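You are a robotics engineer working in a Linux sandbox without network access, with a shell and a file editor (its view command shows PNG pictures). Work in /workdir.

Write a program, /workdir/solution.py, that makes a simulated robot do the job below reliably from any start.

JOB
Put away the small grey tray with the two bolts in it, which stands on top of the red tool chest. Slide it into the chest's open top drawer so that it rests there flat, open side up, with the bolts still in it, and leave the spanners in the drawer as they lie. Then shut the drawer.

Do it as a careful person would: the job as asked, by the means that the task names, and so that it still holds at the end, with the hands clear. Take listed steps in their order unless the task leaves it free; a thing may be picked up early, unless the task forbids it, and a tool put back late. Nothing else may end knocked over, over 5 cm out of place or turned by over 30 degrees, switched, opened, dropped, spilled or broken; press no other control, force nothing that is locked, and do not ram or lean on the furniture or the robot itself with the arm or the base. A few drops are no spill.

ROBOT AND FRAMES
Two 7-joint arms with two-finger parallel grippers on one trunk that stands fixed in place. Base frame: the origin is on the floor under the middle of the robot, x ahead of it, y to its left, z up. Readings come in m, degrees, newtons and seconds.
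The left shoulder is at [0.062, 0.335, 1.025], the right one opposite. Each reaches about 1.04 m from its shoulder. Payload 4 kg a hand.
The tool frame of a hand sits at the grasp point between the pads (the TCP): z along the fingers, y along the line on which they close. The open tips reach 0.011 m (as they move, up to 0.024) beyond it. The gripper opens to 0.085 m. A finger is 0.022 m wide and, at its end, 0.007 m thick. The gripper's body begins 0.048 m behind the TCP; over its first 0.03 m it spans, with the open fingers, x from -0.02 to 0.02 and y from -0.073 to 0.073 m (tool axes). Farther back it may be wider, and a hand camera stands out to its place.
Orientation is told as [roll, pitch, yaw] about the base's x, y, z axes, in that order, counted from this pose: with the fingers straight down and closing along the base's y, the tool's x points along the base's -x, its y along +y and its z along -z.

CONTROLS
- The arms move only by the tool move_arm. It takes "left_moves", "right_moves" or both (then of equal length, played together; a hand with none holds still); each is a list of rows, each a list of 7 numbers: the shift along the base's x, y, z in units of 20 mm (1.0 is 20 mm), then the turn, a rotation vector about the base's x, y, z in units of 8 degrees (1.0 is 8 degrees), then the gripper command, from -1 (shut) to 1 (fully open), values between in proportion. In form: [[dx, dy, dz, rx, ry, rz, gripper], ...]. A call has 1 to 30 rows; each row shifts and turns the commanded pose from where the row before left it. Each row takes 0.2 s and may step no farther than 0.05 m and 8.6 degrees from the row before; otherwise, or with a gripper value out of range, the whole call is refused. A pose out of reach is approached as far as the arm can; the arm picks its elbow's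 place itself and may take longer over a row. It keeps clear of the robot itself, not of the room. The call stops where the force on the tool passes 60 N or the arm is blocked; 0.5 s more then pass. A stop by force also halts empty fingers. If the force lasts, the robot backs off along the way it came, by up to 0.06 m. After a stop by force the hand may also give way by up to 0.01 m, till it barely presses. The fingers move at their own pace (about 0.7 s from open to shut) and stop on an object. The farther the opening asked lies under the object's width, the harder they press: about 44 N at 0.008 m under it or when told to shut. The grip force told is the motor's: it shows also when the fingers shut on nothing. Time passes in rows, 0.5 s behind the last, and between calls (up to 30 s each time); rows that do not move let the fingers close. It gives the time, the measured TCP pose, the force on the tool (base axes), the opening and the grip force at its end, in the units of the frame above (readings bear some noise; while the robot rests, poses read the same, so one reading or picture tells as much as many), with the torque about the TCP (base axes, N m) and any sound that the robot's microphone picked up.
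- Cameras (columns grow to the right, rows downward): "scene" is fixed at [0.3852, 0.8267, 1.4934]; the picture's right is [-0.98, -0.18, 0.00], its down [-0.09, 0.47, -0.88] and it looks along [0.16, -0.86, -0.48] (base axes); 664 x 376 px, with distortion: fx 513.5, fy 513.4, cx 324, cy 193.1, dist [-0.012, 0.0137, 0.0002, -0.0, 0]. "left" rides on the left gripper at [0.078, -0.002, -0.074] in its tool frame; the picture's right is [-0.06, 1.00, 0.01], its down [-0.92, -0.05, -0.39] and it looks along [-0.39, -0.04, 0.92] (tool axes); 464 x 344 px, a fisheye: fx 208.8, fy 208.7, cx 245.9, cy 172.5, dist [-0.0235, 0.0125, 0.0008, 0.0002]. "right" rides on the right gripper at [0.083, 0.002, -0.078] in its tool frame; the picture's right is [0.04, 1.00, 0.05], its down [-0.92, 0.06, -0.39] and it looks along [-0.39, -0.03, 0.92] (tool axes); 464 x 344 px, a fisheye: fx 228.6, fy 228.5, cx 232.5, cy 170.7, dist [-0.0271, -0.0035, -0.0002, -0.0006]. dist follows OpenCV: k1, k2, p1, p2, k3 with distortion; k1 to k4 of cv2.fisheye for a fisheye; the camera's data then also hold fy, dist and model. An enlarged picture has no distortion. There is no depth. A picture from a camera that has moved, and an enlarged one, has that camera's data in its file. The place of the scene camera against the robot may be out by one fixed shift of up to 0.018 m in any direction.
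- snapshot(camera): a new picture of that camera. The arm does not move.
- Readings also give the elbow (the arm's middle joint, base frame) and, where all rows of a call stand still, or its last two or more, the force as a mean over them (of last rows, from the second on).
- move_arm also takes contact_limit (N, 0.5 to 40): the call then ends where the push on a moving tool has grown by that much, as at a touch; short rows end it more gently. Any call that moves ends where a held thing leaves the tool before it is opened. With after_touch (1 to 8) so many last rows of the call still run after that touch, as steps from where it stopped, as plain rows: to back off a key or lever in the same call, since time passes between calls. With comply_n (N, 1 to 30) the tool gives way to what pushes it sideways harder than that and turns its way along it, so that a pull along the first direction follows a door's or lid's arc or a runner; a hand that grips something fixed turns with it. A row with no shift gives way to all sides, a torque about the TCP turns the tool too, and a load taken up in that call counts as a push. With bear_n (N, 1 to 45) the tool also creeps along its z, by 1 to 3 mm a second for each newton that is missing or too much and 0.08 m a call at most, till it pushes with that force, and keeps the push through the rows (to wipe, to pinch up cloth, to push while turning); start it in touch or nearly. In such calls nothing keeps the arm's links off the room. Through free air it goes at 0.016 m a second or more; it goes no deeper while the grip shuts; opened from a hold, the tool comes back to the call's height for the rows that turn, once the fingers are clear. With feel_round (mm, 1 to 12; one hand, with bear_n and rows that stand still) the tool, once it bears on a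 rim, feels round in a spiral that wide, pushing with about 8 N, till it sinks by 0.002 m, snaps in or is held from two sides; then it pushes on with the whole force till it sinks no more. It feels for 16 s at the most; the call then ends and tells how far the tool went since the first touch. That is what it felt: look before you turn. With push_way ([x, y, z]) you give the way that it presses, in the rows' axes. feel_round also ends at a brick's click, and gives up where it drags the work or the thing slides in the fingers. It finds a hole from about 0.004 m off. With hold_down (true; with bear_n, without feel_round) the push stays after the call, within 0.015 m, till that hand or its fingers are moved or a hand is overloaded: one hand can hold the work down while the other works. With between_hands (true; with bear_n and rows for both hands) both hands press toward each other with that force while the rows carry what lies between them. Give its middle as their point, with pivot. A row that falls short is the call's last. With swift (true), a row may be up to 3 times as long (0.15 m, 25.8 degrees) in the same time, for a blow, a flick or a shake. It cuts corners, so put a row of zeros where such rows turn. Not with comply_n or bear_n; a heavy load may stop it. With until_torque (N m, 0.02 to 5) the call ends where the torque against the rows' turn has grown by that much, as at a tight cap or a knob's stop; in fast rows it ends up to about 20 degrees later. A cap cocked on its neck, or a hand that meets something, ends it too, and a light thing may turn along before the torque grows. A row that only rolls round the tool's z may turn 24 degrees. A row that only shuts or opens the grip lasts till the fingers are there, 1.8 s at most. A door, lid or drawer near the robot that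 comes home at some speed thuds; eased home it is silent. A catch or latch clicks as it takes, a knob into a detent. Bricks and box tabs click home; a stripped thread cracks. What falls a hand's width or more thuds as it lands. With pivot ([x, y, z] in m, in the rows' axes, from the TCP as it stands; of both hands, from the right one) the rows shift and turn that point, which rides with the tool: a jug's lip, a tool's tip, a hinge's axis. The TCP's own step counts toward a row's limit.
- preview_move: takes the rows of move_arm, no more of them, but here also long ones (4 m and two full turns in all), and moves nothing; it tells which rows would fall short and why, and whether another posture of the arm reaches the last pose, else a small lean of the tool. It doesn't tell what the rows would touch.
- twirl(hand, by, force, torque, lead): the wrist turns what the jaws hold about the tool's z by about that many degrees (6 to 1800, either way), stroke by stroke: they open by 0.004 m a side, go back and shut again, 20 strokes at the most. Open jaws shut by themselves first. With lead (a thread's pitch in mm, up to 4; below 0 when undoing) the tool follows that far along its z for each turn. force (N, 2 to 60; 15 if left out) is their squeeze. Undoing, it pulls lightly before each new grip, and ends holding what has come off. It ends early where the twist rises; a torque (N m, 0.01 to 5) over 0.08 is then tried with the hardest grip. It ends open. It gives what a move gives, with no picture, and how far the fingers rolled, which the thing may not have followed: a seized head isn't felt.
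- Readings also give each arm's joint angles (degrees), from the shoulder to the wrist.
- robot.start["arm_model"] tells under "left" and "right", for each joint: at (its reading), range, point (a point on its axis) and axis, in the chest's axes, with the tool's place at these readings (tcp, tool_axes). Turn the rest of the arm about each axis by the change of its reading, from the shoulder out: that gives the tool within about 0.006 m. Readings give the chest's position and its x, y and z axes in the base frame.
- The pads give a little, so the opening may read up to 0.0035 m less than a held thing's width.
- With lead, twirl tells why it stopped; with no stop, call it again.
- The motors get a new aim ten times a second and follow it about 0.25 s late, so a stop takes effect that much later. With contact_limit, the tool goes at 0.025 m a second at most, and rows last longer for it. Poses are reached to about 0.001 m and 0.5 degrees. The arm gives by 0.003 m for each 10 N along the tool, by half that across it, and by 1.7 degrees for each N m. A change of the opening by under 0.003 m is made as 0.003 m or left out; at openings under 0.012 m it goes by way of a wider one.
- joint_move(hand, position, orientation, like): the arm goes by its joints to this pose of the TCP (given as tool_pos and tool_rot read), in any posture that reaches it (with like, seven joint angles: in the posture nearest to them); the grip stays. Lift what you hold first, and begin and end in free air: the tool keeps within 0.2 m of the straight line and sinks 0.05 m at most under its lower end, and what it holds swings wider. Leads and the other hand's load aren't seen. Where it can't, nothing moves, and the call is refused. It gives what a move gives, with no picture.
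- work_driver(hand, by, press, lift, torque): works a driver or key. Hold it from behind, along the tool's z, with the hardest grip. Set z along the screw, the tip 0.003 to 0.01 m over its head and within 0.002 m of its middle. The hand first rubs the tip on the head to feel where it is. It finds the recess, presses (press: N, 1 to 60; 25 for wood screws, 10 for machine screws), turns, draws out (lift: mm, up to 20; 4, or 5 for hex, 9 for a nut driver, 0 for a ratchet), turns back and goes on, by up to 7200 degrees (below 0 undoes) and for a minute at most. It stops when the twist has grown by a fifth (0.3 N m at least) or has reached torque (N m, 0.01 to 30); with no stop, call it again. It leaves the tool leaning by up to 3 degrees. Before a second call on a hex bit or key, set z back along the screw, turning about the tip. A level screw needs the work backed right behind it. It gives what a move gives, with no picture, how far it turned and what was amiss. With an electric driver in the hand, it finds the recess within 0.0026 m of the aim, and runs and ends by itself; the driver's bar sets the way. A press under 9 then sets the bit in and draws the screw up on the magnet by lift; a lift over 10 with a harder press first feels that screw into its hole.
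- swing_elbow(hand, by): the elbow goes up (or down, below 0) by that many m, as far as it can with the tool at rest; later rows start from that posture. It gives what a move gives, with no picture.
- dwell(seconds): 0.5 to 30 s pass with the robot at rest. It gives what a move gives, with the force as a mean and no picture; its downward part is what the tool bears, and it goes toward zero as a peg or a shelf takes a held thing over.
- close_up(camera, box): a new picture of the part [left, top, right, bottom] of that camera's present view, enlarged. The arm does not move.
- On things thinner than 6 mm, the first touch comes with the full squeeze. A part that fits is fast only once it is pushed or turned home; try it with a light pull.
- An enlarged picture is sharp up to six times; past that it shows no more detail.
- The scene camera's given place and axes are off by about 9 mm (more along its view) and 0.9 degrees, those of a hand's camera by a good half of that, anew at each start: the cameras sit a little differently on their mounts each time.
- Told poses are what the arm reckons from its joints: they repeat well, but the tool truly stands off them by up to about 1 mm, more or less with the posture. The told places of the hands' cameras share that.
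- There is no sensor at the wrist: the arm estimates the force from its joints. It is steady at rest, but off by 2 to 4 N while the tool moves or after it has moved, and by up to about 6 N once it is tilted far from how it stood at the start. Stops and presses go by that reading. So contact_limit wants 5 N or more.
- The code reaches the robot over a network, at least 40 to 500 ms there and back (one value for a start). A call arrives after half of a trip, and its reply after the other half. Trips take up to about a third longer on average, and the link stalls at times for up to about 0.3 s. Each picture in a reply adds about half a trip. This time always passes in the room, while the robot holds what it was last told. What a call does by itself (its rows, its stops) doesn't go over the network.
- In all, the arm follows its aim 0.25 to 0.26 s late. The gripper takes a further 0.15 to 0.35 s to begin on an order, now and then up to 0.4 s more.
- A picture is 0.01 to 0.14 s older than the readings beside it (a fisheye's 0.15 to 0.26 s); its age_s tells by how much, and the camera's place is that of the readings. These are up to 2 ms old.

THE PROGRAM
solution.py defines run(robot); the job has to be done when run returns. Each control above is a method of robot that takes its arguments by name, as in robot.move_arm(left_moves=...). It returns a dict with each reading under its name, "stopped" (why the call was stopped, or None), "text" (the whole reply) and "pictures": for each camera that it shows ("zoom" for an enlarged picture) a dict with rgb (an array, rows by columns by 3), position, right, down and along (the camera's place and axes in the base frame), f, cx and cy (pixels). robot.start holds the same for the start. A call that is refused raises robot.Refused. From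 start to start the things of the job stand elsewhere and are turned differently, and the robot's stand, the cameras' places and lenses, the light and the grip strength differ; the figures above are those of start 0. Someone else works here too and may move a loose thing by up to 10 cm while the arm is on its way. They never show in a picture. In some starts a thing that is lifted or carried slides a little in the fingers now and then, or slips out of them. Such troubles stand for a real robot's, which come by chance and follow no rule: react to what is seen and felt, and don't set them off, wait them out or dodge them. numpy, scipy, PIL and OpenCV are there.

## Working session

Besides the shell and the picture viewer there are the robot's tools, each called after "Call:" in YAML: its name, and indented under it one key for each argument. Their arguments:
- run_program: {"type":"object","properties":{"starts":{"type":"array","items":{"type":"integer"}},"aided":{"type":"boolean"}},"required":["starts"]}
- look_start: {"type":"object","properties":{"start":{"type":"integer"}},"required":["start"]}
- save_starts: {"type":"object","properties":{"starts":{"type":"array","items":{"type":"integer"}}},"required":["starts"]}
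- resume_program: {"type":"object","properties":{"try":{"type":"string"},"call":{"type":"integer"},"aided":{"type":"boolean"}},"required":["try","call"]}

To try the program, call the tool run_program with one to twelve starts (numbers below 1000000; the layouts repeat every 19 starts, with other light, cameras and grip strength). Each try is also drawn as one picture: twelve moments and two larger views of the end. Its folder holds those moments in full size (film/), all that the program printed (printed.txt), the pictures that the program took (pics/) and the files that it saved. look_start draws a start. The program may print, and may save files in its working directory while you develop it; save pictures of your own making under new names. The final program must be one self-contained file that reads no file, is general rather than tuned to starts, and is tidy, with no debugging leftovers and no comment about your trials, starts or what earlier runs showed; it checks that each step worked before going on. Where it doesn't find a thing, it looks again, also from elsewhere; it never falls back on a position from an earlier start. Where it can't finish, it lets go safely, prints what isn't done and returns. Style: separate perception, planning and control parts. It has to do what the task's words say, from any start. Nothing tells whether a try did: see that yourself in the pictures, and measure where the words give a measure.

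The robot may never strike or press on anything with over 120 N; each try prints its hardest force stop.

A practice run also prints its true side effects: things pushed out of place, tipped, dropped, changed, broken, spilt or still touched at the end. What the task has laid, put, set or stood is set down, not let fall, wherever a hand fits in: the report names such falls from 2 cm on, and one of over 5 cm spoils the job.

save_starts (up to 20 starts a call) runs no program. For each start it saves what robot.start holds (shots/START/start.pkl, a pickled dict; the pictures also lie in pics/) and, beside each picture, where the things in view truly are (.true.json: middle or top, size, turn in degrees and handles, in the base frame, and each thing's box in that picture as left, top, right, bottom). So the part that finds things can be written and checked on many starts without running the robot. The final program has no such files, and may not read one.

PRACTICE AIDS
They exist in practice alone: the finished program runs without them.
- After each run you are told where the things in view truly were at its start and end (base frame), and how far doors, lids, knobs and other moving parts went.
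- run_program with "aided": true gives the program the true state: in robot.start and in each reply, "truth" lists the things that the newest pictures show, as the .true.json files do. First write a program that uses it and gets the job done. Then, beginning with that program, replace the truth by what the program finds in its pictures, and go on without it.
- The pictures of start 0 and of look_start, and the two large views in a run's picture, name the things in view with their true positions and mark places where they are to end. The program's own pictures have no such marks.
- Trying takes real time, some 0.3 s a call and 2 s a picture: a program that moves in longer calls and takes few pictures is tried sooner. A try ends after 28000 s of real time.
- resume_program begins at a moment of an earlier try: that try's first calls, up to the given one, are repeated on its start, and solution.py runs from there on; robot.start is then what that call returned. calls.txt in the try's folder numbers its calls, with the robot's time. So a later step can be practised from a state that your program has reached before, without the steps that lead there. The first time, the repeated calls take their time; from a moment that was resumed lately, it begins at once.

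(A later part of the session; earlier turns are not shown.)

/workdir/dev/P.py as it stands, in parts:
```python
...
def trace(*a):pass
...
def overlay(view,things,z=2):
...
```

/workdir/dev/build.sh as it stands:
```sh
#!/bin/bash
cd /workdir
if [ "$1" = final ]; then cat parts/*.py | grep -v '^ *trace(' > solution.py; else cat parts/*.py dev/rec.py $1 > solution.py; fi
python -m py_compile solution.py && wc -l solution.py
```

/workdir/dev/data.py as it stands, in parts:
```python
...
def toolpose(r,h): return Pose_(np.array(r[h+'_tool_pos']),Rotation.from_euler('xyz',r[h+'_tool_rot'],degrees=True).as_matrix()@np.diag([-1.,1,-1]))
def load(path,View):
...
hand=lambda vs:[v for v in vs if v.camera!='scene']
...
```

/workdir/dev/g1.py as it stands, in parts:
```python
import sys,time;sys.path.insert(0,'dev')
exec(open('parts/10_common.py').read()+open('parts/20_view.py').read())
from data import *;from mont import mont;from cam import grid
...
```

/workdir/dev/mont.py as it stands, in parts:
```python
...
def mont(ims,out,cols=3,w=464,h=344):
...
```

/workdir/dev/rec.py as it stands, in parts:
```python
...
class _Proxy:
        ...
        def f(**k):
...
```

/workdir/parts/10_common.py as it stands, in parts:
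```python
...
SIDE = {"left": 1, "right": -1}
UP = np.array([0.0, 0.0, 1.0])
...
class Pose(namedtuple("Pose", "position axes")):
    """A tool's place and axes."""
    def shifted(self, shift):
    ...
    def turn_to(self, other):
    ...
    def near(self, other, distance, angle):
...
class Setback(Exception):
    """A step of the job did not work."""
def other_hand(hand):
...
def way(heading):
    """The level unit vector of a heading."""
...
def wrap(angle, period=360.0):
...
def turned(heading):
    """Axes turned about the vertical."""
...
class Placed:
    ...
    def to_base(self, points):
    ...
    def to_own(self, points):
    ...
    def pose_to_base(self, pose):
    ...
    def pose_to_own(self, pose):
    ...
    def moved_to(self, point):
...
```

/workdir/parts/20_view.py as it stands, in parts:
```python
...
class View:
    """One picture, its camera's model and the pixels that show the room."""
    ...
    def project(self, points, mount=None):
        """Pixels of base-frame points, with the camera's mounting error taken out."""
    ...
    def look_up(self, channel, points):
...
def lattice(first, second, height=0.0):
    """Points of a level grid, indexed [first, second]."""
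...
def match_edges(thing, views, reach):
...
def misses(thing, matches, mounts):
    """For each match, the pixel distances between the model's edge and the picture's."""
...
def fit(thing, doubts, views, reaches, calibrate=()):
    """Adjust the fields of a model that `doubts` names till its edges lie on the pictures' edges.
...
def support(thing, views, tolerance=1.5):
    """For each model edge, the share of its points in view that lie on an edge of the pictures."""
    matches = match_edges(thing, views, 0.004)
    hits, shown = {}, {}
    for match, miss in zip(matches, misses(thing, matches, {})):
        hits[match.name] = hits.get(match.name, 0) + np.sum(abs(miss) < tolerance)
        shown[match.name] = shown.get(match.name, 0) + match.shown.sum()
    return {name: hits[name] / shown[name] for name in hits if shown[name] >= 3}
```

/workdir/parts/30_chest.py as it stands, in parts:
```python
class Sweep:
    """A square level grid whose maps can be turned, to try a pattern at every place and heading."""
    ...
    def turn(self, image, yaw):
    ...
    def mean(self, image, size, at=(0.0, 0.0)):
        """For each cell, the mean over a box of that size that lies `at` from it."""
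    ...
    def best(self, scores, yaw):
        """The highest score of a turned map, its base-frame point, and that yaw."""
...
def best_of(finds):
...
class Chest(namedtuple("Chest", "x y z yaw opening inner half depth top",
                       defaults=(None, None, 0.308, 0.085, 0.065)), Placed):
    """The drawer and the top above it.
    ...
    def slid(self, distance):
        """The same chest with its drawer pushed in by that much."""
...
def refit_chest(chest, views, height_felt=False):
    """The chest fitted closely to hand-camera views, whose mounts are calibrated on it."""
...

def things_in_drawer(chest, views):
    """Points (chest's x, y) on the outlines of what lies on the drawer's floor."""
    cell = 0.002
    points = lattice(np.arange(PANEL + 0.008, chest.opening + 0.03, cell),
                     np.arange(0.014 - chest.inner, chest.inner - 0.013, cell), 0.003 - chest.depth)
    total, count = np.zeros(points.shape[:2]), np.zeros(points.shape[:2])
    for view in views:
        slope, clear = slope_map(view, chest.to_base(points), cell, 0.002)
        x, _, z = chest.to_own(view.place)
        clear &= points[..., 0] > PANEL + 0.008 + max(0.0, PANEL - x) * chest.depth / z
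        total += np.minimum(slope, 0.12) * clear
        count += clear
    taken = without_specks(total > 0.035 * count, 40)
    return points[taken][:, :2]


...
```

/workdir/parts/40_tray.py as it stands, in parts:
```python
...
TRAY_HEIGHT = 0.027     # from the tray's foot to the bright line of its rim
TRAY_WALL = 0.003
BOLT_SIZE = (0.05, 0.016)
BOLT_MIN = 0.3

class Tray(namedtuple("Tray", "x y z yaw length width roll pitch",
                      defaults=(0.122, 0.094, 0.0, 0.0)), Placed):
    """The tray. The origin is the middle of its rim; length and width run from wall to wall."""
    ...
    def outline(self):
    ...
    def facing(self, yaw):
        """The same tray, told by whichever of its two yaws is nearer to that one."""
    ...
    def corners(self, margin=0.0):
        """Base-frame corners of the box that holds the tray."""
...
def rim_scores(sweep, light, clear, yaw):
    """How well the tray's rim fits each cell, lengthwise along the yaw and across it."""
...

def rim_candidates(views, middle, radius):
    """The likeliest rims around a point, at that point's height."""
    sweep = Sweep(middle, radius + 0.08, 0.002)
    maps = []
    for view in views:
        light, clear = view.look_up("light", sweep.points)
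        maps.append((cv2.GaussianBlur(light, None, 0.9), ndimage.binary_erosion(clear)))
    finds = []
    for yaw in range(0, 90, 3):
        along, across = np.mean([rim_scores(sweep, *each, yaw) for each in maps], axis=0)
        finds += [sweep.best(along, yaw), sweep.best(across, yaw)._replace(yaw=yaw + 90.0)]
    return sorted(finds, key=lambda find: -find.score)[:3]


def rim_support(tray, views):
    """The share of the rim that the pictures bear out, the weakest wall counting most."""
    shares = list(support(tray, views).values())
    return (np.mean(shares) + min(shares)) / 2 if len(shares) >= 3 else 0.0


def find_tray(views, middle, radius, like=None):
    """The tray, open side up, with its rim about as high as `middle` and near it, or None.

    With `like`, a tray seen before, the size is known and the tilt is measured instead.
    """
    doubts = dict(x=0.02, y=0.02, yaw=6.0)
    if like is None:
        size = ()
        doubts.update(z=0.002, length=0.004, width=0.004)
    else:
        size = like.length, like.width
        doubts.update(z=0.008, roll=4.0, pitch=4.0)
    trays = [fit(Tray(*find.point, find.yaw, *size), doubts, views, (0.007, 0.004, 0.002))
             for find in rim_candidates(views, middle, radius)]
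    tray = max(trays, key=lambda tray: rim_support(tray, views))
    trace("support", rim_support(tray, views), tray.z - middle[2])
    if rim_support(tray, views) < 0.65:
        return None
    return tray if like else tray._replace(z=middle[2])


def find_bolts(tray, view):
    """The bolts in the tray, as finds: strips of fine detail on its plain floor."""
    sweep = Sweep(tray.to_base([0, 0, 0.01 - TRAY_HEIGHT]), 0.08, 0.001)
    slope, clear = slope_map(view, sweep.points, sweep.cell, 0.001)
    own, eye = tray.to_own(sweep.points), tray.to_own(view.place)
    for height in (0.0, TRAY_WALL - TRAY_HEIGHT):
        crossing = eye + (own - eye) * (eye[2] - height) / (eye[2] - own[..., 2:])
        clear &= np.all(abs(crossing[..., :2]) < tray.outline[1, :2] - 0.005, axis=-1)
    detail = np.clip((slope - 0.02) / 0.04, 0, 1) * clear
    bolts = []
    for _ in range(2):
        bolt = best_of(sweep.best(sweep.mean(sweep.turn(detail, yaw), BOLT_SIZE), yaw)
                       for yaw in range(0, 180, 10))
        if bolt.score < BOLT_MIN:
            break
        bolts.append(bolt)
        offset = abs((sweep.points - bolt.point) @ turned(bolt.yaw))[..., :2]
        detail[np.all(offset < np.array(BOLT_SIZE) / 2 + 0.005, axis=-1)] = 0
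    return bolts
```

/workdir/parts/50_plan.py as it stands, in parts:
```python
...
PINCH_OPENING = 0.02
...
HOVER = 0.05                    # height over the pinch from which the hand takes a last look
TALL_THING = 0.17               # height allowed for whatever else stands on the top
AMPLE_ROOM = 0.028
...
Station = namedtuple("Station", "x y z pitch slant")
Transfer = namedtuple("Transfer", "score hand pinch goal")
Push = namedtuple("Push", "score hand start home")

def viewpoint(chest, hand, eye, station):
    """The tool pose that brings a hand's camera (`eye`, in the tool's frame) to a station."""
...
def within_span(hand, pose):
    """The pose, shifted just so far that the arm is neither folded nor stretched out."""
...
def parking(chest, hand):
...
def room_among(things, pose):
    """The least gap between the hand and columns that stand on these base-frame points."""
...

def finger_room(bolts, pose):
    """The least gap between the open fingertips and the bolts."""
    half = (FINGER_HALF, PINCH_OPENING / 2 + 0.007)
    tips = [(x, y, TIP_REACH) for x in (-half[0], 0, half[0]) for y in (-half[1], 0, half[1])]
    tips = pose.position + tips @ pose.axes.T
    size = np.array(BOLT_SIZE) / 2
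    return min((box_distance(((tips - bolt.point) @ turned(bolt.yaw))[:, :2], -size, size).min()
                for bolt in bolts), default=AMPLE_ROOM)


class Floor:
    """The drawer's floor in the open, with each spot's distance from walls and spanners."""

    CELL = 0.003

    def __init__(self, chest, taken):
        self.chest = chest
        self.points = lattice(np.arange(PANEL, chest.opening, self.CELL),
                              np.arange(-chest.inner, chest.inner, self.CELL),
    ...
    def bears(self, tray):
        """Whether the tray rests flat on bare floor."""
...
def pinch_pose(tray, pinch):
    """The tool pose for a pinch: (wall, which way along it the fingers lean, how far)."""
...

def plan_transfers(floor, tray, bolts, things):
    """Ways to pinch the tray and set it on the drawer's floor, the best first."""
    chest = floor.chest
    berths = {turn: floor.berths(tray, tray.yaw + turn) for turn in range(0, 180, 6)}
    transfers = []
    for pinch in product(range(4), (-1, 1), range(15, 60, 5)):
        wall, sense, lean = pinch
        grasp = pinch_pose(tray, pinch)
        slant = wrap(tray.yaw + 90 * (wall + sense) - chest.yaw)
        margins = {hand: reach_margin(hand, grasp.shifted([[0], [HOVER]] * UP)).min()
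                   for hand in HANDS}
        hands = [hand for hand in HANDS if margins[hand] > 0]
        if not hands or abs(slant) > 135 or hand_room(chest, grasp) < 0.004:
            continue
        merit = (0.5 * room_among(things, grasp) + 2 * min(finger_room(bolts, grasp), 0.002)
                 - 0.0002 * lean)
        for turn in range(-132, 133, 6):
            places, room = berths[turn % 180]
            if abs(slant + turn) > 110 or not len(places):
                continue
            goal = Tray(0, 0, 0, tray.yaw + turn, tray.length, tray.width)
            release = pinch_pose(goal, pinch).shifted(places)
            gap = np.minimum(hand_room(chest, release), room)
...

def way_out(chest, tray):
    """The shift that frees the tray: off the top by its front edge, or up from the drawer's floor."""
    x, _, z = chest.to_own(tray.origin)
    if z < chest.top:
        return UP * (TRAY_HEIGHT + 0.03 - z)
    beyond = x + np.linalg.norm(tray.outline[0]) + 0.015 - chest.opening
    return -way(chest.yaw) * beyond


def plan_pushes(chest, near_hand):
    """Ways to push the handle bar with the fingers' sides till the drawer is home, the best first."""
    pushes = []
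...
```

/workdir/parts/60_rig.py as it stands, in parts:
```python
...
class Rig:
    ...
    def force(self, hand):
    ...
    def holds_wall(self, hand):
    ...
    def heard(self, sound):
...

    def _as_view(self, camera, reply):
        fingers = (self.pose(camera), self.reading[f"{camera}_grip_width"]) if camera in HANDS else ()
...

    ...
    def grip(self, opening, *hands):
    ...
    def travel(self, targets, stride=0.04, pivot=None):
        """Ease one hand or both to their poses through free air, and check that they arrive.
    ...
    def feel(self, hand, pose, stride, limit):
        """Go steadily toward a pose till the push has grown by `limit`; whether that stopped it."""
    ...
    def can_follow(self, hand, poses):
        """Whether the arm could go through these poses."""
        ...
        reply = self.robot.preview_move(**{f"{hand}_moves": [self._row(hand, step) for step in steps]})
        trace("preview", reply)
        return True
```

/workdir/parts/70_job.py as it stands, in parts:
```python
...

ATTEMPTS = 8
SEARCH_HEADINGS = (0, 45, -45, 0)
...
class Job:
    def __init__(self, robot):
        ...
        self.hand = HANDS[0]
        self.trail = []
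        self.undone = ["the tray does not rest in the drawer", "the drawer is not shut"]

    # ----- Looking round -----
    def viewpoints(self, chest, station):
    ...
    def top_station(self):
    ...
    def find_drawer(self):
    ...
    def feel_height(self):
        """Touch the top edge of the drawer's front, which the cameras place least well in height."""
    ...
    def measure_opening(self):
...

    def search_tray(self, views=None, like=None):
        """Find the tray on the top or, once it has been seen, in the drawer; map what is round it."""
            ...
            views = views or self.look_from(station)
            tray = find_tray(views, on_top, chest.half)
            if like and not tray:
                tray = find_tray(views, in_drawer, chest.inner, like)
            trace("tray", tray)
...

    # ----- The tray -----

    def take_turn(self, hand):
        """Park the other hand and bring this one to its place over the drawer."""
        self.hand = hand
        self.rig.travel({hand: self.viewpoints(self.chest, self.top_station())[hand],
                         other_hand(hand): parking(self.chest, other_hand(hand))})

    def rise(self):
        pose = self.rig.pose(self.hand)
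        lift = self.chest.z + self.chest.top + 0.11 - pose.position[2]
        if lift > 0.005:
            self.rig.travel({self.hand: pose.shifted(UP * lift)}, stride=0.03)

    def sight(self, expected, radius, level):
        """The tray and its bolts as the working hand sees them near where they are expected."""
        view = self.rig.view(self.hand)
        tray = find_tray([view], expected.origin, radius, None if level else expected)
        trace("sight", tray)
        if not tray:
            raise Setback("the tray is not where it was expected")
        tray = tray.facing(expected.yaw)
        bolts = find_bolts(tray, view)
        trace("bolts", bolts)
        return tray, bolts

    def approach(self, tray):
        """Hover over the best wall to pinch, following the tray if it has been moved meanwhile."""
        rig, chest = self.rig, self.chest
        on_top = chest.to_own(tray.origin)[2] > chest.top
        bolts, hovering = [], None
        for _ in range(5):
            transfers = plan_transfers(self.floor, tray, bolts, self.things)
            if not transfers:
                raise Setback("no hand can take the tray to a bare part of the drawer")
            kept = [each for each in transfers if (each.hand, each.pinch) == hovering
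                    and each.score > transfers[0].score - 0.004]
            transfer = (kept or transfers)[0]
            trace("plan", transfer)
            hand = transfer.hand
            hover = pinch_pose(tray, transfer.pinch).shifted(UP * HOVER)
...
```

View /workdir/dev/a.png

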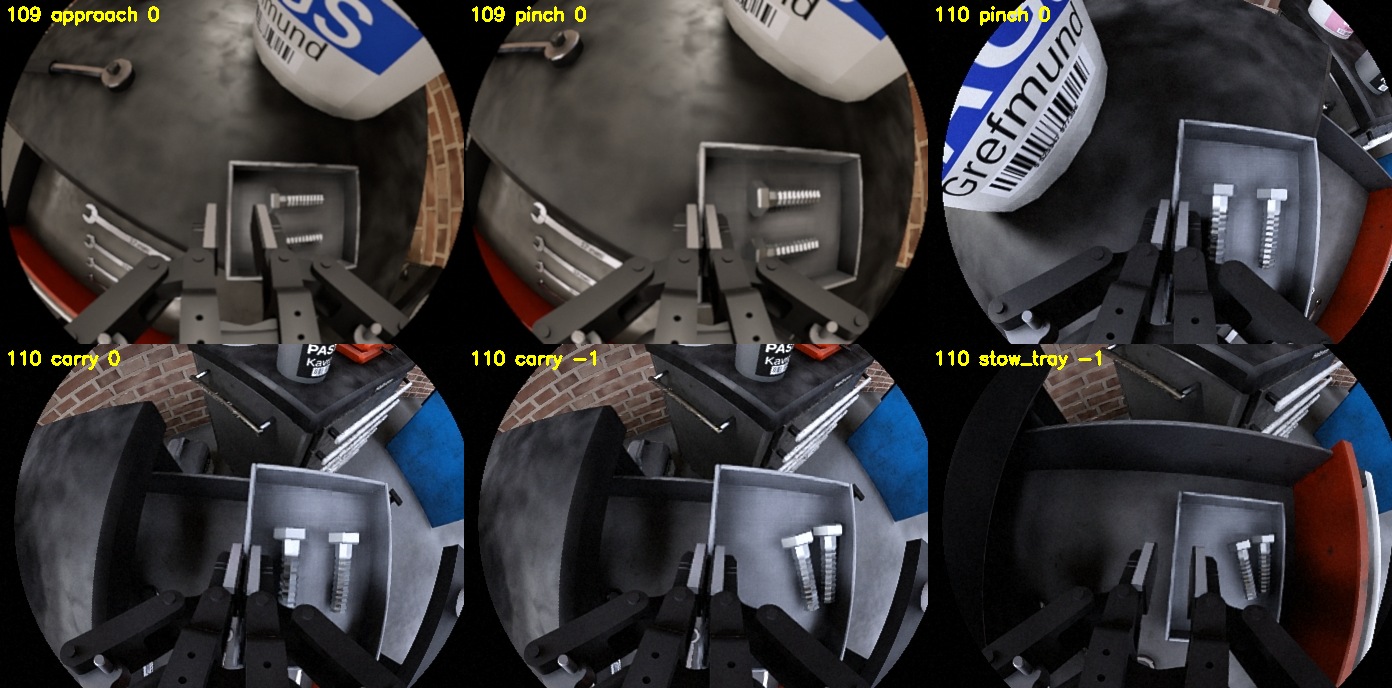

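```bash
cd /workdir && python - <<'E'
p='parts/40_tray.py';s=open(p).read()
a=s.index('def rim_candidates');b=s.index('def find_bolts')
s=s[:a]+'''def rim_candidates(views, middle, radius):
    """The likeliest rims around a point, at that point's height."""
    sweep = Sweep(middle, radius + 0.08, 0.002)
    inside = np.linalg.norm(sweep.points - middle, axis=-1) < radius
    maps = []
    for view in views:
        light, clear = view.look_up("light", sweep.points)
        maps.append((cv2.GaussianBlur(light, None, 0.9), ndimage.binary_erosion(clear)))
    finds = []
    for yaw in range(0, 90, 3):
        along, across = np.mean([rim_scores(sweep, *each, yaw) for each in maps], axis=0) * inside
        finds += [sweep.best(along, yaw), sweep.best(across, yaw)._replace(yaw=yaw + 90.0)]
    return sorted(finds, key=lambda find: -find.score)[:3]


def rim_support(tray, views):
    """The share of the rim that the pictures bear out, the weakest wall counting most."""
    shares = list(support(tray, views).values())
    return (np.mean(shares) + min(shares)) / 2 if len(shares) >= 3 else 0.0


def find_tray(views, guess, radius, level):
    """The tray, open side up, within a radius of a guess and about as high, or None.

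    A tray that stands level on a known surface has its size measured; otherwise its tilt is.
    """
    doubts = dict(x=0.02, y=0.02, yaw=6.0)
    if level:
        doubts.update(z=0.002, length=0.004, width=0.004)
    else:
        doubts.update(z=0.008, roll=4.0, pitch=4.0)
    seeds = [Tray(*find.point, find.yaw, guess.length, guess.width)
             for find in rim_candidates(views, guess.origin, radius)]
    trays = [fit(seed, doubts, views, (0.007, 0.004, 0.002)) for seed in [guess, *seeds]]
    tray = max(trays, key=lambda tray: rim_support(tray, views)).facing(guess.yaw)
    trace("support", [rim_support(t, views) for t in trays], tray.z - guess.z)
    if rim_support(tray, views) < 0.65:
        return None
    return tray._replace(z=guess.z) if level else tray


'''+s[b:]
open(p,'w').write(s)
p='parts/70_job.py';s=open(p).read()
s=s.replace('''        tray = find_tray([view], expected.origin, radius, None if level else expected)
''','''        tray = find_tray([view], expected, radius, level)
''').replace('''        tray = tray.facing(expected.yaw)
''','')
s=s.replace('''            tray = find_tray(views, on_top, chest.half)
''','''            tray = find_tray(views, Tray(*on_top, 0), chest.half, level=True)
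''').replace('''find_tray(views, in_drawer, chest.inner, like)''','''find_tray(views, like.moved_to(in_drawer), chest.inner, level=False)''')
open(p,'w').write(s)
E
cat >> dev/P.py <<'E'
def rundir(n): return sorted(glob.glob(f'/workdir/runs/*start{n}'))[-1]
def sights(n):
    """(tag, view, tray traced, previous good tray, tool pose then) of every sight() of a run"""
    V,M,log=load(rundir(n),View);c=Chest(*[r['data'][0] for k,r in log if k=='#chest'][-1])
    refit_chest(c,hand(V['start']+V['find_drawer']+V['measure_opening']),True)
    out=[];cnt={};prev=None
    for k,r in log:
        if k in('approach','pinch','carry','stow_tray','set_down'): tag=k;v=V[k][cnt.get(k,0)];cnt[k]=cnt.get(k,0)+1
        if k=='#tray' and r['data'][0]: prev=Tray(*r['data'][0])
        if k=='#sight':
            t=r['data'][0] and Tray(*r['data'][0]);tool=Pose(*toolpose(v.last,v.camera));e=prev
            if tag=='carry':
                T=ptool.turn_to(tool);e=prev.moved_to(tool.position+T.apply(prev.origin-ptool.position))._replace(yaw=prev.yaw+T.as_rotvec(degrees=True)[2])
            if tag=='stow_tray' and t:e=t
            out.append((tag,v,t,e,tool));ptool=tool
            if t:prev=t
    return out,c,V,log
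E
cat > dev/t6.py <<'E'
from P import *
import P
P.trace=lambda *a:print('   ',np.round(a[1],2),end='')
ims=[];S=[]
for n in range(100,111):
    out,c,V,log=sights(n)
    for tag,v,t,e,tool in (out[:4] if n!=110 else out[:3]+out[-2:]):
        print(n,tag[:5],end='');t=find_tray([v],e,.03 if tag!='approach' else .11,tag in('approach','pinch'))
        print(t and np.r_[(t.origin-e.origin)*1000,wrap(t.yaw-e.yaw),t.roll,t.pitch].round(1)) if tag=='carry' else print()
        if t:S.append((n,tag,v,tuple(t)))
pickle.dump(S,open('/workdir/dev/t6.pkl','wb'))
E
cd dev; python t6.py | grep -e carry -e 109
```

```text
100 carry    [1.   0.5  0.46 0.5 ][-0.6  0.  -8.1 -0.1 -2.8  0.9]
101 carry    [1.   1.   1.   0.37][ 0.4  0.2 -1.1  0.3 -0.8 -0.2]
102 carry    [1.   1.   1.   0.52][-0.2 -0.3 -1.  -0.3  0.1  0.5]
103 carry    [1. 1. 1. 1.][ 1.   0.3 -0.9 -0.2  1.5 -0.6]
104 carry    [1.   1.   1.   0.36][ 0.9 -0.3 -1.2  0.2  1.3  0.3]
105 carry    [1.   1.   1.   0.42][ 0.4  0.4 -0.4  0.  -0.6  0.1]
106 carry    [1.   1.   1.   0.43][ 0.1 -0.  -0.4 -0.1  0.2  0.3]
107 carry    [0.96 0.96 0.96 0.96][ 0.  -0.4  1.8 -0.2  2.   0.2]
108 carry    [1. 1. 1. 1.][-0.3  0.2  0.3  0.3  1.6 -0.2]
109 appro    [1. 1. 1. 1.]
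109 pinch    [1.  1.  1.  0.5]
109 appro    [1. 1. 1. 1.]
109 pinch    [1.   1.   1.   0.43]
110 carry    [0.96 0.96 0.96 0.43][-0.3  0.4 -0.5  0.  -0.5  0.3]
110 carry    [0.94 0.94 0.94 0.41][ 0.   0.3  0.4  0.4 -1.  -0.2]
```

```bash
cd /workdir/dev && cat > t7.py <<'E'
from P import *
S=pickle.load(open('t6.pkl','rb'));ims=[]
for n,tag,v,t in S:
    t=Tray(*t);xs=np.arange(-.07,.07,.0007);ys=np.arange(-.056,.056,.0007)
    L,cl=v.look_up('light',t.to_base(lattice(xs,ys,.01-TRAY_HEIGHT)))
    L=(L-np.median(L[cl]))*110+128
    im=cv2.cvtColor(np.clip(L,0,255).astype(np.uint8),8);im[~cl,0]=200
    for b in find_bolts(t,v):
        p=[t.to_own(b.point+s*.025*way(b.yaw)) for s in(-1,1)];q=[(int((a[1]-ys[0])/.0007),int((a[0]-xs[0])/.0007)) for a in p]
        cv2.line(im,*q,(0,0,255),1);cv2.putText(im,'%.2f'%b.score,(0,q[0][1]),0,.4,(0,255,0),1)
    cv2.putText(im,f'{n}{tag[:3]}',(0,12),0,.45,(0,255,255),1);ims.append(im)
mont(ims,'a.png',8,160,200)
E
python t7.py && echo ok
```

```text
ok
```

View /workdir/dev/a.png

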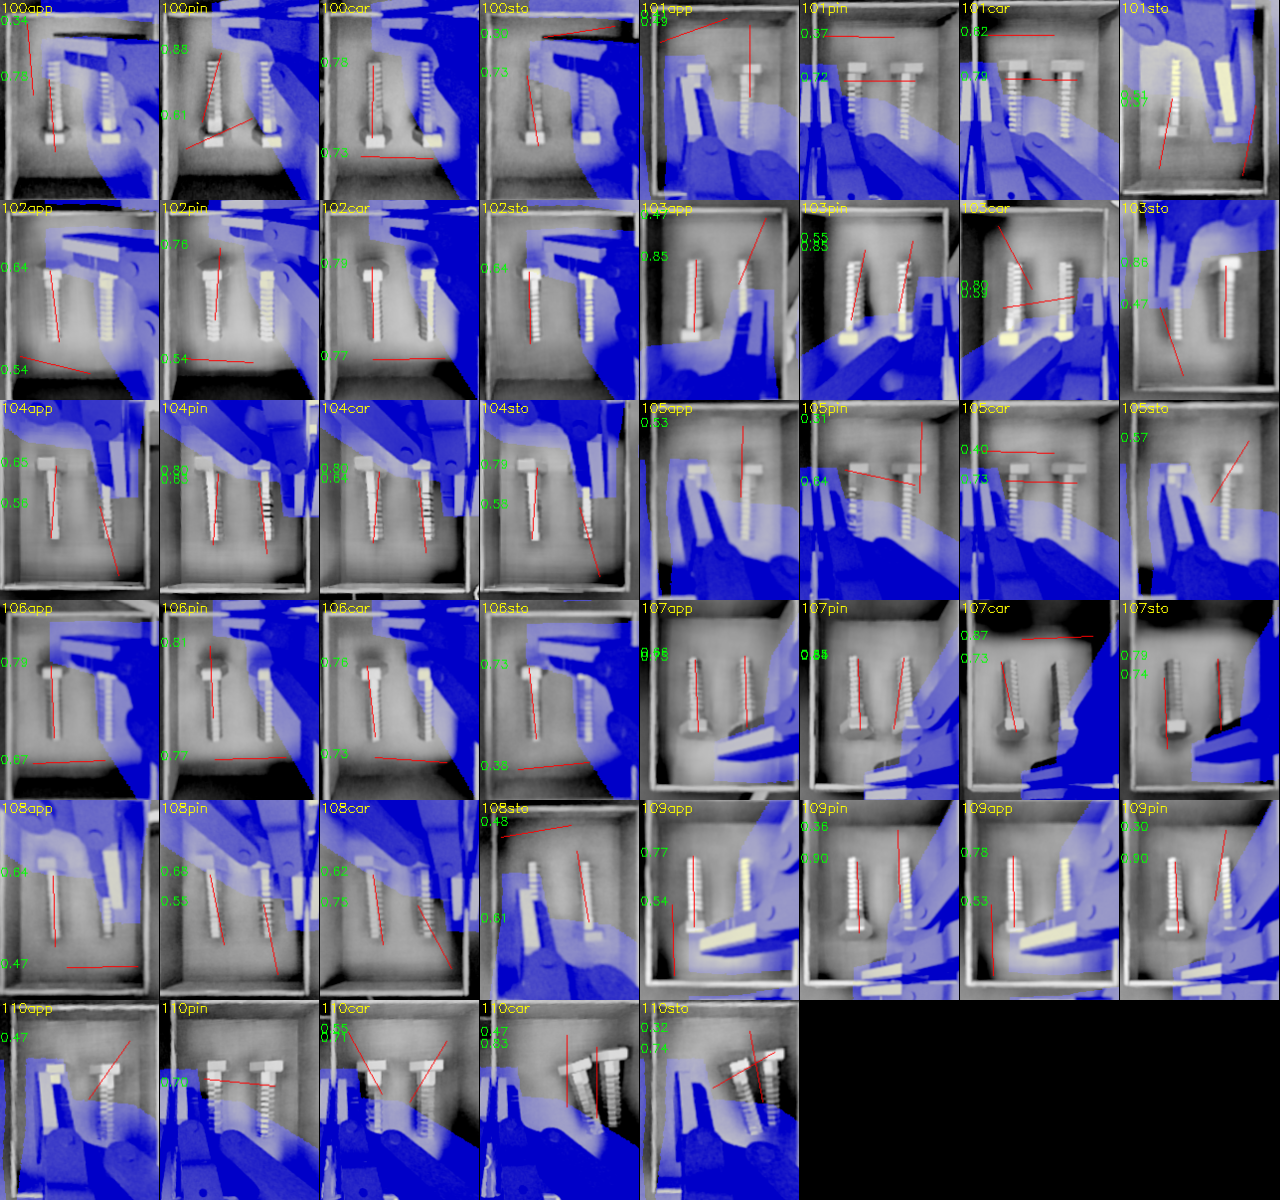

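```bash
cd /workdir && python - <<'E'
p='parts/40_tray.py';s=open(p).read()
a=s.index('def find_bolts')
s=s[:a]+'''def find_bolts(tray, views):
    """The bolts in the tray, as finds: strips of fine detail on its plain floor."""
    sweep = Sweep(tray.to_base([0, 0, BOLT_AXIS - TRAY_HEIGHT]), 0.08, 0.001)
    own = tray.to_own(sweep.points)
    detail, count = np.zeros(own.shape[:2]), np.zeros(own.shape[:2])
    for view in views:
        light, clear = view.look_up("light", sweep.points)
        eye = tray.to_own(view.place)
        past_rim = eye + (own - eye) * eye[2] / (eye[2] - own[..., 2:])
        for points, margin in ((own, 0.002), (past_rim, 0.005)):
            clear &= np.all(abs(points[..., :2]) < tray.outline[1, :2] - margin, axis=-1)
        light = light[tuple(ndimage.distance_transform_edt(~clear, return_indices=True)[1])]
        contrast = ndimage.grey_closing(light, 15) - ndimage.grey_opening(light, 15)
        detail += np.clip((contrast - 0.08) / 0.2, 0, 1) * clear
        count += clear
    detail /= np.maximum(count, 1)
    bolts = []
    for _ in range(BOLTS):
        bolt = best_of(sweep.best(sweep.mean(sweep.turn(detail, yaw), BOLT_SIZE), yaw)
                       for yaw in range(0, 180, 10))
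        if bolt.score < BOLT_MIN:
            break
        bolts.append(bolt)
        offset = abs((sweep.points - bolt.point) @ turned(bolt.yaw))[..., :2]
        detail[np.all(offset < BOLT_SIZE / 2 + 0.004, axis=-1)] = 0
    return bolts


'''
s=s.replace('''BOLT_SIZE = (0.05, 0.016)
''','''BOLTS = 2
BOLT_SIZE = np.array([0.05, 0.012])
BOLT_AXIS = 0.01        # height of a lying bolt's axis over the tray's foot
''')
open(p,'w').write(s)
E
cd dev; cat > t7.py <<'E'
from P import *
import P;P.BOLTS=3;P.BOLT_MIN=0
ims=[]
for n in range(100,111):
  out,c,V,log=sights(n);t0=out[0][3]
  for v in V['measure_opening']+(V['search_tray'][-2:] if n==110 else []):
    t=find_tray([v],t0,.03,True);xs=np.arange(-.07,.07,.0007);ys=np.arange(-.056,.056,.0007)
    if t is None:print(n,'none');continue
    L,cl=v.look_up('light',t.to_base(lattice(xs,ys,.01-TRAY_HEIGHT)))
    L=(L-np.median(L[cl]))*110+128
    im=cv2.cvtColor(np.clip(L,0,255).astype(np.uint8),8);im[~cl,0]=200
    for i,b in enumerate(find_bolts(t,[v])):
        p=[t.to_own(b.point+s*.025*way(b.yaw)) for s in(-1,1)];q=[(int((a[1]-ys[0])/.0007),int((a[0]-xs[0])/.0007)) for a in p]
        cv2.line(im,*q,(0,0,255) if i<2 else (255,0,0),1);cv2.putText(im,'%.2f'%b.score,(50*i,195),0,.5,(0,255,0),1)
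    cv2.putText(im,f'{n}',(0,12),0,.45,(0,255,255),1);ims.append(im)
mont(ims,'a.png',8,160,200)
E
python t7.py && echo ok
```

```text
ok
```

View /workdir/dev/a.png

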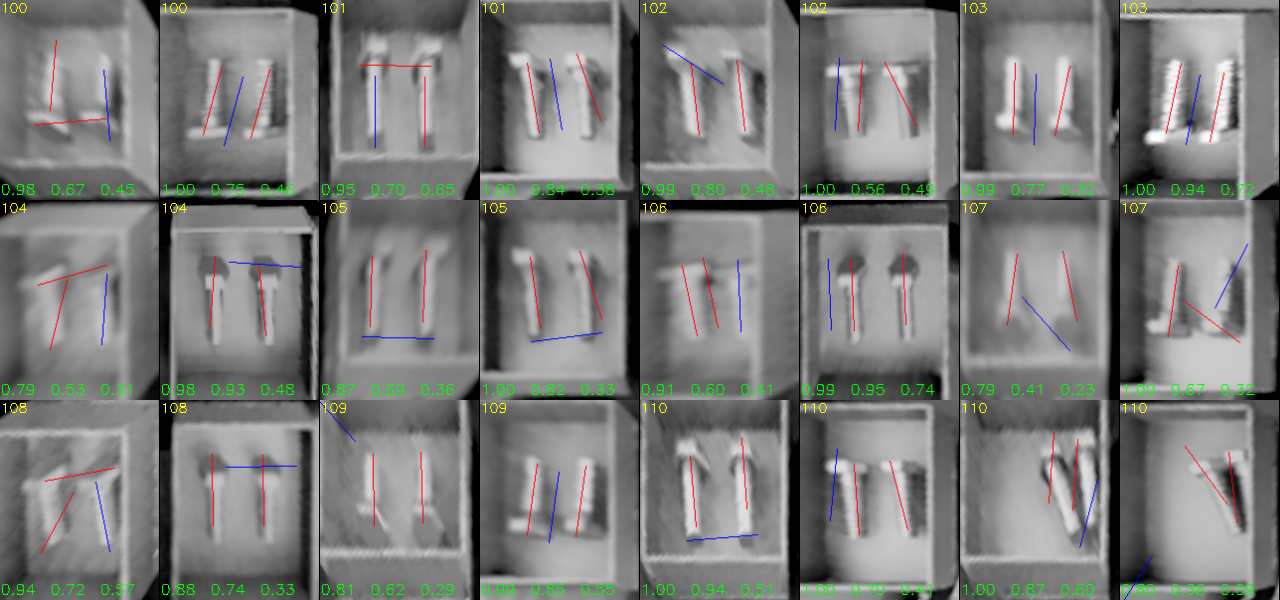

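```bash
cd /workdir && cat > dev/sum.py <<'E'
import sys,glob,pickle,numpy as np,re
for d in sorted(glob.glob(f'/workdir/runs/{sys.argv[1]}_*'),key=lambda d:int(d.split('start')[1])):
    log=pickle.load(open(d+'/log.pkl','rb'));D={}
    for k,r in log:
        if k[0]=='#':D.setdefault(k[1:],[]).append(r['data'])
    o=open(d+'/out.txt').read();f=lambda k,fn:' '.join(fn(x) for x in D.get(k,[]))
    p=D.get('plan',[[None]])[-1][0]
    print(d.split('start')[1],f('touch',lambda x:'tch %.0f'%(x[0]*1e3)),p and '%s%s %.0f'%(p[1][0],p[2],p[0]*1e3),'n%d'%len(D.get('plan',[])),f('slid',lambda x:'slid %.0f/%.0f'%(x[0]*1e3,x[1])),f('landed',lambda x:'land %.1f'%(x[1][2]*1e3)),f('bolts',lambda x:'b'+','.join('%.2f'%b[0] for b in x[0])) if len(sys.argv)<3 else '',f('pushed',lambda x:'push %.1f%s'%(x[1]*1e3,'c'*x[2])),f('shut',lambda x:'bar %.2f'%x[0].get('bar',-1)),[l[15:75] for l in o.split('\n') if l.startswith(('Looking','Stopped','Trace','REFUS'))] or '')
E
python dev/sum.py 009 x; grep -h '# preview' runs/009*/out.txt | cut -c1-150 | grep -v 'every row' | head
```

```text
101 tch 3 l(3, -1, 40) 34 n2  land 3.4  push -1.8c bar 0.88 
102 tch 0 r(2, 1, 35) 33 n2  land -0.1  push -0.3c bar 0.08 
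103 tch 8 l(1, 1, 20) 39 n2  land 1.2  push -1.8c bar 0.71 
104 tch 8 r(1, -1, 20) 42 n2  land -0.0  push -0.2c bar 0.04 
105 tch 5 l(3, -1, 35) 31 n2  land -0.4  push -2.9c bar 1.00 
106 tch 5 l(2, 1, 35) 40 n2  land 3.9  push -1.0c bar 1.00 
107 tch 6 r(0, -1, 25) 35 n2  land -1.7  push -1.5c bar 0.92 
108 tch -5 r(1, -1, 30) 35 n2  land 0.2  push -2.6c bar 1.00 
109 tch 2 r(0, -1, 35) 25 n16      ['since the tray is not where it was expected.', 'since the tray is not where it was expected.', 'since the tray is not where it was expected.', 'since the tray is not where it was expected.', 'since the tray is not where it was expected.', 'since the tray is not where it was expected.', 'since the tray is not where it was expected.', 'since the tray is not where it was expected.', 'the tray could not be set down flat in the drawer. Not done:']
110 tch -5 l(3, -1, 40) 35 n14  land -1.6  push -1.0c bar 0.78 ['since the tray is not where it was expected.', 'since the tray is not where it was expected.', 'since the tray is not where it was expected.', 'since the tray is not where it was expected.', 'since the tray is not where it was expected.', 'since the tray is not where it was expected.']
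```

```bash
cd /workdir/dev && cat > t8.py <<'E'
from P import *
ims=[]
for n in (100,101,102,103,104,105,106,107,108,110):
    out,c,V,log=sights(n);v=V['shut_drawer'][0];s=c.slid(c.opening)
    ims.append(overlay(v,[s]))
    m=[m for m in match_edges(s,[v],.012) if m.name in('bar','inner')]
    print(n,np.round(c[4:],4),[(x.name,int(x.found.sum()),int(x.shown.sum()),np.median(e).round(1)) for x,e in zip(m,misses(s,m,{}))])
mont([ims[2],ims[4]],'a.png',2,700,520)
E
python t8.py
```

```text
100 [0.2801 0.2974 0.3086 0.0874 0.0642] [('bar', 24, 24, np.float64(-0.8)), ('inner', 24, 24, np.float64(-3.4))]
101 [0.2802 0.296  0.3079 0.0857 0.0647] [('bar', 24, 24, np.float64(-1.3)), ('inner', 24, 24, np.float64(-0.7))]
102 [0.2588 0.2965 0.3083 0.0864 0.0651] [('bar', 24, 24, np.float64(-2.2)), ('inner', 24, 24, np.float64(-1.3))]
103 [0.3218 0.2964 0.3076 0.0866 0.0642] [('bar', 24, 24, np.float64(-1.4)), ('inner', 24, 24, np.float64(-0.9))]
104 [0.3185 0.2966 0.3077 0.0862 0.0647] [('bar', 24, 24, np.float64(-2.2)), ('inner', 24, 24, np.float64(-0.6))]
105 [0.232  0.2973 0.3083 0.0876 0.0644] [('bar', 22, 22, np.float64(-0.8)), ('inner', 14, 14, np.float64(-3.9))]
106 [0.2687 0.2971 0.308  0.0864 0.0645] [('bar', 24, 24, np.float64(-1.1)), ('inner', 24, 24, np.float64(-4.6))]
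107 [0.3176 0.2959 0.3081 0.0841 0.0644] [('bar', 24, 24, np.float64(-1.6)), ('inner', 24, 24, np.float64(-0.4))]
108 [0.2335 0.2966 0.309  0.0858 0.0648] [('bar', 24, 24, np.float64(-1.0)), ('inner', 24, 24, np.float64(-0.3))]
110 [0.2508 0.2954 0.3084 0.0841 0.0644] [('bar', 23, 23, np.float64(-1.3)), ('inner', 22, 22, np.float64(-4.2))]
```

View /workdir/dev/a.png

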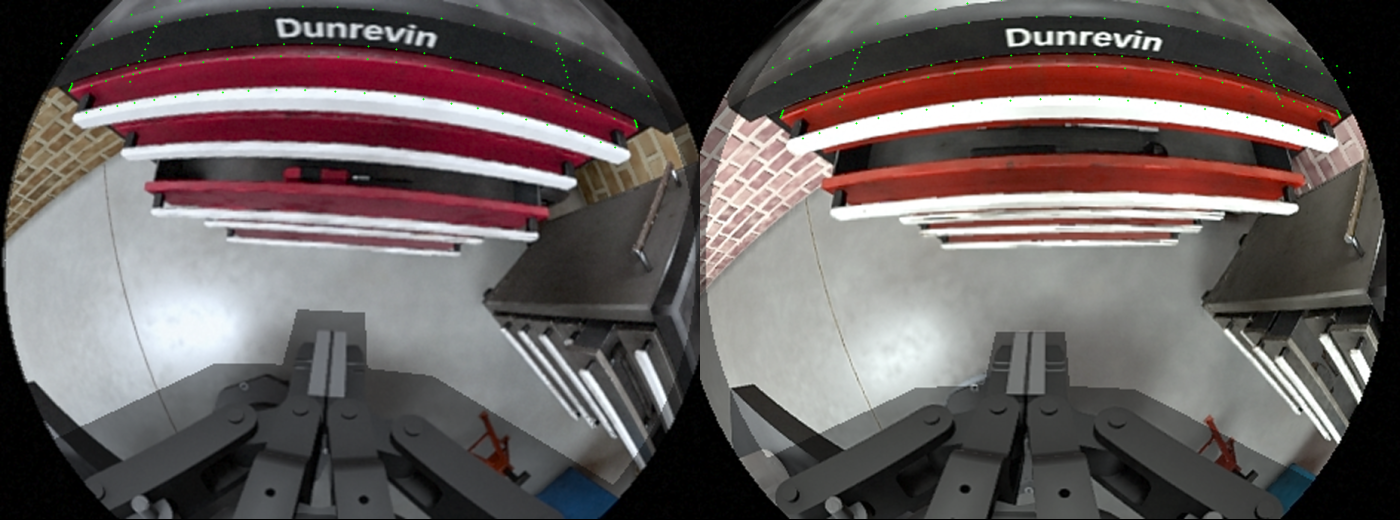

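```bash
cd /workdir && python - <<'E'
p='parts/20_view.py';s=open(p).read()
s=s.replace('''    matches = match_edges(thing, views, 0.004)
''','''    matches = match_edges(thing, views, 0.0025 + 0.001 * tolerance)
''')
open(p,'w').write(s)
p='parts/30_chest.py';s=open(p).read()
s=s.replace('''def things_in_drawer(''','''def looks_shut(chest, view):
    """Whether the handle bar shows where it stands with the drawer home."""
    return support(chest.slid(chest.opening), [view], tolerance=4.0).get("bar", 0) > 0.6


def things_in_drawer(''')
open(p,'w').write(s)

p='parts/60_rig.py';s=open(p).read()
s=s.replace('''        trace("preview", reply)
        return True
''','''        trace("preview", reply["text"])
        return "every row is in reach" in reply["text"]
''')
s=s.replace('''    def _as_view(''','''    def close_up(self, view, points):
        """An enlarged view of the part of a camera's present view that holds these points."""
        pixels = np.clip(view.project(points), 0, view.clear.shape[::-1]).astype(int)
        box = [*pixels.min(0).tolist(), *pixels.max(0).tolist()]
        reply = self.robot.close_up(camera=view.camera, box=box)
        return View(view.camera, reply["pictures"]["zoom"], self.mounts)

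    def _as_view(''')
open(p,'w').write(s)

p='parts/50_plan.py';s=open(p).read()
a=s.index('def finger_room');b=s.index('class Floor')
s=s[:a]+s[b:]
s=s.replace('def plan_transfers(floor, tray, bolts, things):\n    """Ways to pinch the tray and set it on the drawer\'s floor, the best first."""','''def plan_transfers(floor, tray, things, failed_walls):
    """Ways to pinch the tray and set it on the drawer's floor, the best first."""''')
s=s.replace('''        merit = (0.5 * room_among(things, grasp) + 2 * min(finger_room(bolts, grasp), 0.002)
                 - 0.0002 * lean)
''','''        merit = 0.5 * room_among(things, grasp) - 0.0002 * lean - 0.015 * failed_walls.count(wall)
''')
s=s.replace('''def plan_pushes(''','''def route(chest, tray, transfer):
    """The tool poses of a transfer."""
    grasp, release = pinch_pose(tray, transfer.pinch), pinch_pose(transfer.goal, transfer.pinch)
    hover, free = grasp.shifted(UP * HOVER), grasp.shifted(way_out(chest, tray))
    entry = hover.shifted(UP * (chest.z + chest.top + TRAVEL_HEIGHT - hover.position[2]))
    if stands_on_top(chest, tray):
        entry = entry.shifted(way(chest.yaw) * -0.06)
    over = release.shifted(UP * (free.position - release.position))
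    return Route(within_span(transfer.hand, entry), hover, grasp, free, over, release)


def plan_pushes(''')
s=s.replace('''def way_out(chest, tray):''','''def stands_on_top(chest, tray):
    return tray.z > chest.z + chest.top


def way_out(chest, tray):''').replace('''    if z < chest.top:
        return UP''','''    if not stands_on_top(chest, tray):
        return UP''')
s=s.replace('''Push = namedtuple''','''Route = namedtuple("Route", "entry hover grasp free over release")
Push = namedtuple''')
s=s.replace('''TALL_THING =''','''TRAVEL_HEIGHT = 0.11            # of the empty hand over the chest's top
TALL_THING =''')
open(p,'w').write(s)

p='parts/70_job.py';s=open(p).read()
a=s.index('    # ----- The tray -----')
s=s[:a]+'''    # ----- The tray -----

    def take_turn(self, hand):
        """Park the other hand and bring this one to its place over the drawer."""
        self.hand = hand
        self.rig.travel({hand: self.viewpoints(self.chest, self.top_station())[hand],
                         other_hand(hand): parking(self.chest, other_hand(hand))})

    def rise(self):
        pose = self.rig.pose(self.hand)
        lift = self.chest.z + self.chest.top + TRAVEL_HEIGHT - pose.position[2]
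        if lift > 0.005:
            self.rig.travel({self.hand: within_span(self.hand, pose.shifted(UP * lift))}, 0.03)

    def sight(self, expected, radius, level):
        """The tray as the working hand sees it near where it is expected."""
        tray = find_tray([self.rig.view(self.hand)], expected, radius, level)
        trace("sight", tray, expected, self.rig.mounts[self.hand])
        if not tray:
            raise Setback("the tray is not where it was expected")
        return tray

    def choose(self, tray, transfers):
        """The best of the transfers that the arm can really follow, with its hand made ready."""
        ready = None
        for transfer in transfers[::10][:12]:
            if transfer.hand != ready:
                self.take_turn(transfer.hand)
                ready = transfer.hand
            if self.rig.can_follow(ready, route(self.chest, tray, transfer)):
                return transfer
        raise Setback("no hand can take the tray to a bare part of the drawer")

    def approach(self, tray):
        """Hover over the best wall to pinch, following the tray if it has been moved meanwhile."""
        rig, chest = self.rig, self.chest
        transfer = None
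        for _ in range(ATTEMPTS):
            transfers = plan_transfers(self.floor, tray, self.things, self.failed_walls)
            alike = [each for each in transfers if transfer and each[1:3] == transfer[1:3]
                     and each.score > transfers[0].score - 0.005]
            if alike and rig.pose(self.hand).near(route(chest, tray, alike[0]).hover, 0.01, 5):
                trace("plan", alike[0])
                return tray, alike[0]
            self.rise()
            transfer = self.choose(tray, transfers)
            trace("plan", transfer)
            poses = route(chest, tray, transfer)
            rig.opening[self.hand] = PINCH_OPENING
            rig.travel({self.hand: poses.entry})
            rig.travel({self.hand: poses.hover}, stride=0.02)
            tray = self.sight(tray, 0.11, level=stands_on_top(chest, tray))
        raise Setback("the tray does not stay in one place")

    def pinch(self, tray, transfer):
        """Straddle the wall and shut the fingers on it; returns the tray as it then stands."""
        rig, hand = self.rig, self.hand
        poses = route(self.chest, tray, transfer)
        rig.travel({hand: poses.hover})
        rig.feel(hand, poses.grasp, 0.004, 7)
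        straddles = rig.pose(hand).near(poses.grasp, 0.005, 3)
        if straddles:
            rig.grip(0, hand)
        if not rig.holds_wall(hand):
            self.failed_walls.append(transfer.pinch[0])
            raise Setback("the fingers did not get hold of the tray's wall")
        held = self.sight(tray, 0.03, level=stands_on_top(self.chest, tray))
        if not pinch_pose(held, transfer.pinch).near(poses.grasp, 0.012, 8):
            raise Setback("the fingers hold the wall far from its middle")
        return held

    def check_hold(self):
        if not self.rig.holds_wall(self.hand):
            raise Setback("the tray has left the fingers")

    def review_hold(self, expected):
        """The tool's pose in the frame of the carried tray, which may have slid in the fingers."""
        self.check_hold()
        held = self.sight(expected, 0.03, level=False)
        trace("slid", np.linalg.norm(held.origin - expected.origin), held.tilt)
        return held.pose_to_own(self.rig.pose(self.hand))

    def carry(self, tray, goal):
        """Slide the tray free and bring it just over its place; returns the pose that lands it."""
        rig, hand = self.rig, self.hand
        grasp, shift = rig.pose(hand), way_out(self.chest, tray)
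        self.trail = [grasp]
        if rig.feel(hand, grasp.shifted(shift), 0.005, 15):
            raise Setback(f"the tray did not come free: {rig.reading['stopped']}")
        self.trail.append(rig.pose(hand))
        over, low = goal._replace(z=tray.z + shift[2]), goal._replace(z=goal.z + 0.02)
        rig.travel({hand: over.pose_to_base(tray.pose_to_own(grasp))}, stride=0.02,
                   pivot=tray.origin - grasp.position)
        self.trail.append(rig.pose(hand))
        hold = self.review_hold(over)
        if not rig.pose(hand).near(over.pose_to_base(hold), 0.005, 3):
            rig.travel({hand: over.pose_to_base(hold)}, stride=0.01)
        rig.travel({hand: low.pose_to_base(hold)}, stride=0.016)
        return goal.pose_to_base(self.review_hold(low))

    def set_down(self, release):
        """Lower the tray till the floor bears it, and let go."""
        rig, hand = self.rig, self.hand
        if not rig.pose(hand).near(release, 1.0, 3):
            rig.travel({hand: release.shifted(UP * 0.02)}, stride=0.01)
        for _ in range(2):
            landed = rig.feel(hand, release.shifted(UP * -0.012), 0.002, 6)
            self.check_hold()
            height = rig.pose(hand).position[2] - release.position[2]
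            trace("landed", landed, rig.pose(hand).position - release.position, rig.force(hand))
            if height < 0.006:
                break
        if not landed:
            raise Setback("the drawer's floor was not felt")
        self.trail = []
        self.let_go()

    def let_go(self):
        """Open the working hand and lift it off; a tray still in the air is taken back first."""
        rig, hand = self.rig, self.hand
        trail, self.trail = self.trail, []
        if trail and rig.holds_wall(hand):
            for pose in reversed(trail):
                rig.feel(hand, pose.shifted(UP * 0.015), 0.005, 20)
            rig.feel(hand, trail[0].shifted(UP * -0.005), 0.002, 6)
        rig.grip(PINCH_OPENING, hand)
        rig.feel(hand, rig.pose(hand).shifted(UP * HOVER), 0.005, 20)

    def stow_tray(self):
        tray = self.search_tray(self.views[-2:])
        for _ in range(ATTEMPTS):
            try:
                tray, transfer = self.approach(tray)
                self.set_down(self.carry(self.pinch(tray, transfer), transfer.goal))
                tray = self.sight(transfer.goal, 0.04, level=False)
                self.rise()
            except Setback as setback:
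                print(f"Looking again, since {setback}.")
                self.let_go()
                self.rise()
                tray = self.search_tray(like=tray)
            if self.floor.bears(tray):
                return tray
        raise Setback("the tray could not be set down flat in the drawer")

    def count_bolts(self, tray):
        rig, hand = self.rig, self.hand
        x, y, _ = self.chest.to_own(tray.origin)
        station = Station(x - 0.04, y * SIDE[hand], 0.19, 3, 35)
        rig.travel({hand: viewpoint(self.chest, hand, rig.eye[hand], station)})
        view = rig.view(hand)
        bolts = find_bolts(tray, [rig.close_up(view, tray.corners(0.005))])
        trace("bolts", bolts, tray, self.rig.mounts[hand])

    # ----- The drawer -----

    def shut_drawer(self):
        rig, chest = self.rig, self.chest
        pushes = plan_pushes(chest, self.hand)
        if not pushes:
            raise Setback("no hand reaches the drawer's handle")
        _, hand, start, home = pushes[0]
        trace("push", pushes[0])
        inward = way(chest.yaw)
        self.take_turn(hand)
        rig.opening[hand] = 0
        rig.can_follow(hand, [start.shifted(UP * 0.14), start, home])
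        rig.travel({hand: start.shifted(UP * 0.14)})
        rig.travel({hand: start}, stride=0.02)
        rig.feel(hand, home.shifted(inward * -0.02), 0.01, 40)
        for limit in (20, 40):
            stopped = rig.feel(hand, home.shifted(inward * 0.02), 0.0015, limit)
            short = (home.position - rig.pose(hand).position) @ inward
            trace("pushed", stopped, short, rig.heard("click"), rig.force(hand) @ inward)
            if rig.heard("click"):
                break
        rig.travel({hand: home.shifted(inward * -0.05)}, stride=0.015)
        rig.travel({hand: within_span(hand, home.shifted(UP * 0.1 - inward * 0.16))})
        view = rig.view(hand)
        trace("shut", support(chest.slid(chest.opening), [view], 4.0))

    def run(self):
        try:
            self.find_drawer()
            self.feel_height()
            self.measure_opening()
            self.count_bolts(self.stow_tray())
            self.undone.pop(0)
            self.shut_drawer()
            print("The tray rests in the drawer, and the drawer is shut.")
        except (Setback, self.robot.Refused) as trouble:
            print(f"Stopped, since {trouble}. Not done: {'; '.join(self.undone)}.")


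def run(robot):
    Job(robot).run()
'''
s=s.replace('''        self.trail = []
        self.undone''','''        self.trail = []
        self.failed_walls = []
        self.undone''')
s=s.replace('Tray(*on_top, 0), chest.half','Tray(*on_top, like.yaw if like else 0), chest.half')
s=s.replace('ATTEMPTS = 8','ATTEMPTS = 6')
open(p,'w').write(s)
E
dev/build.sh
```

```text
1329 solution.py
```

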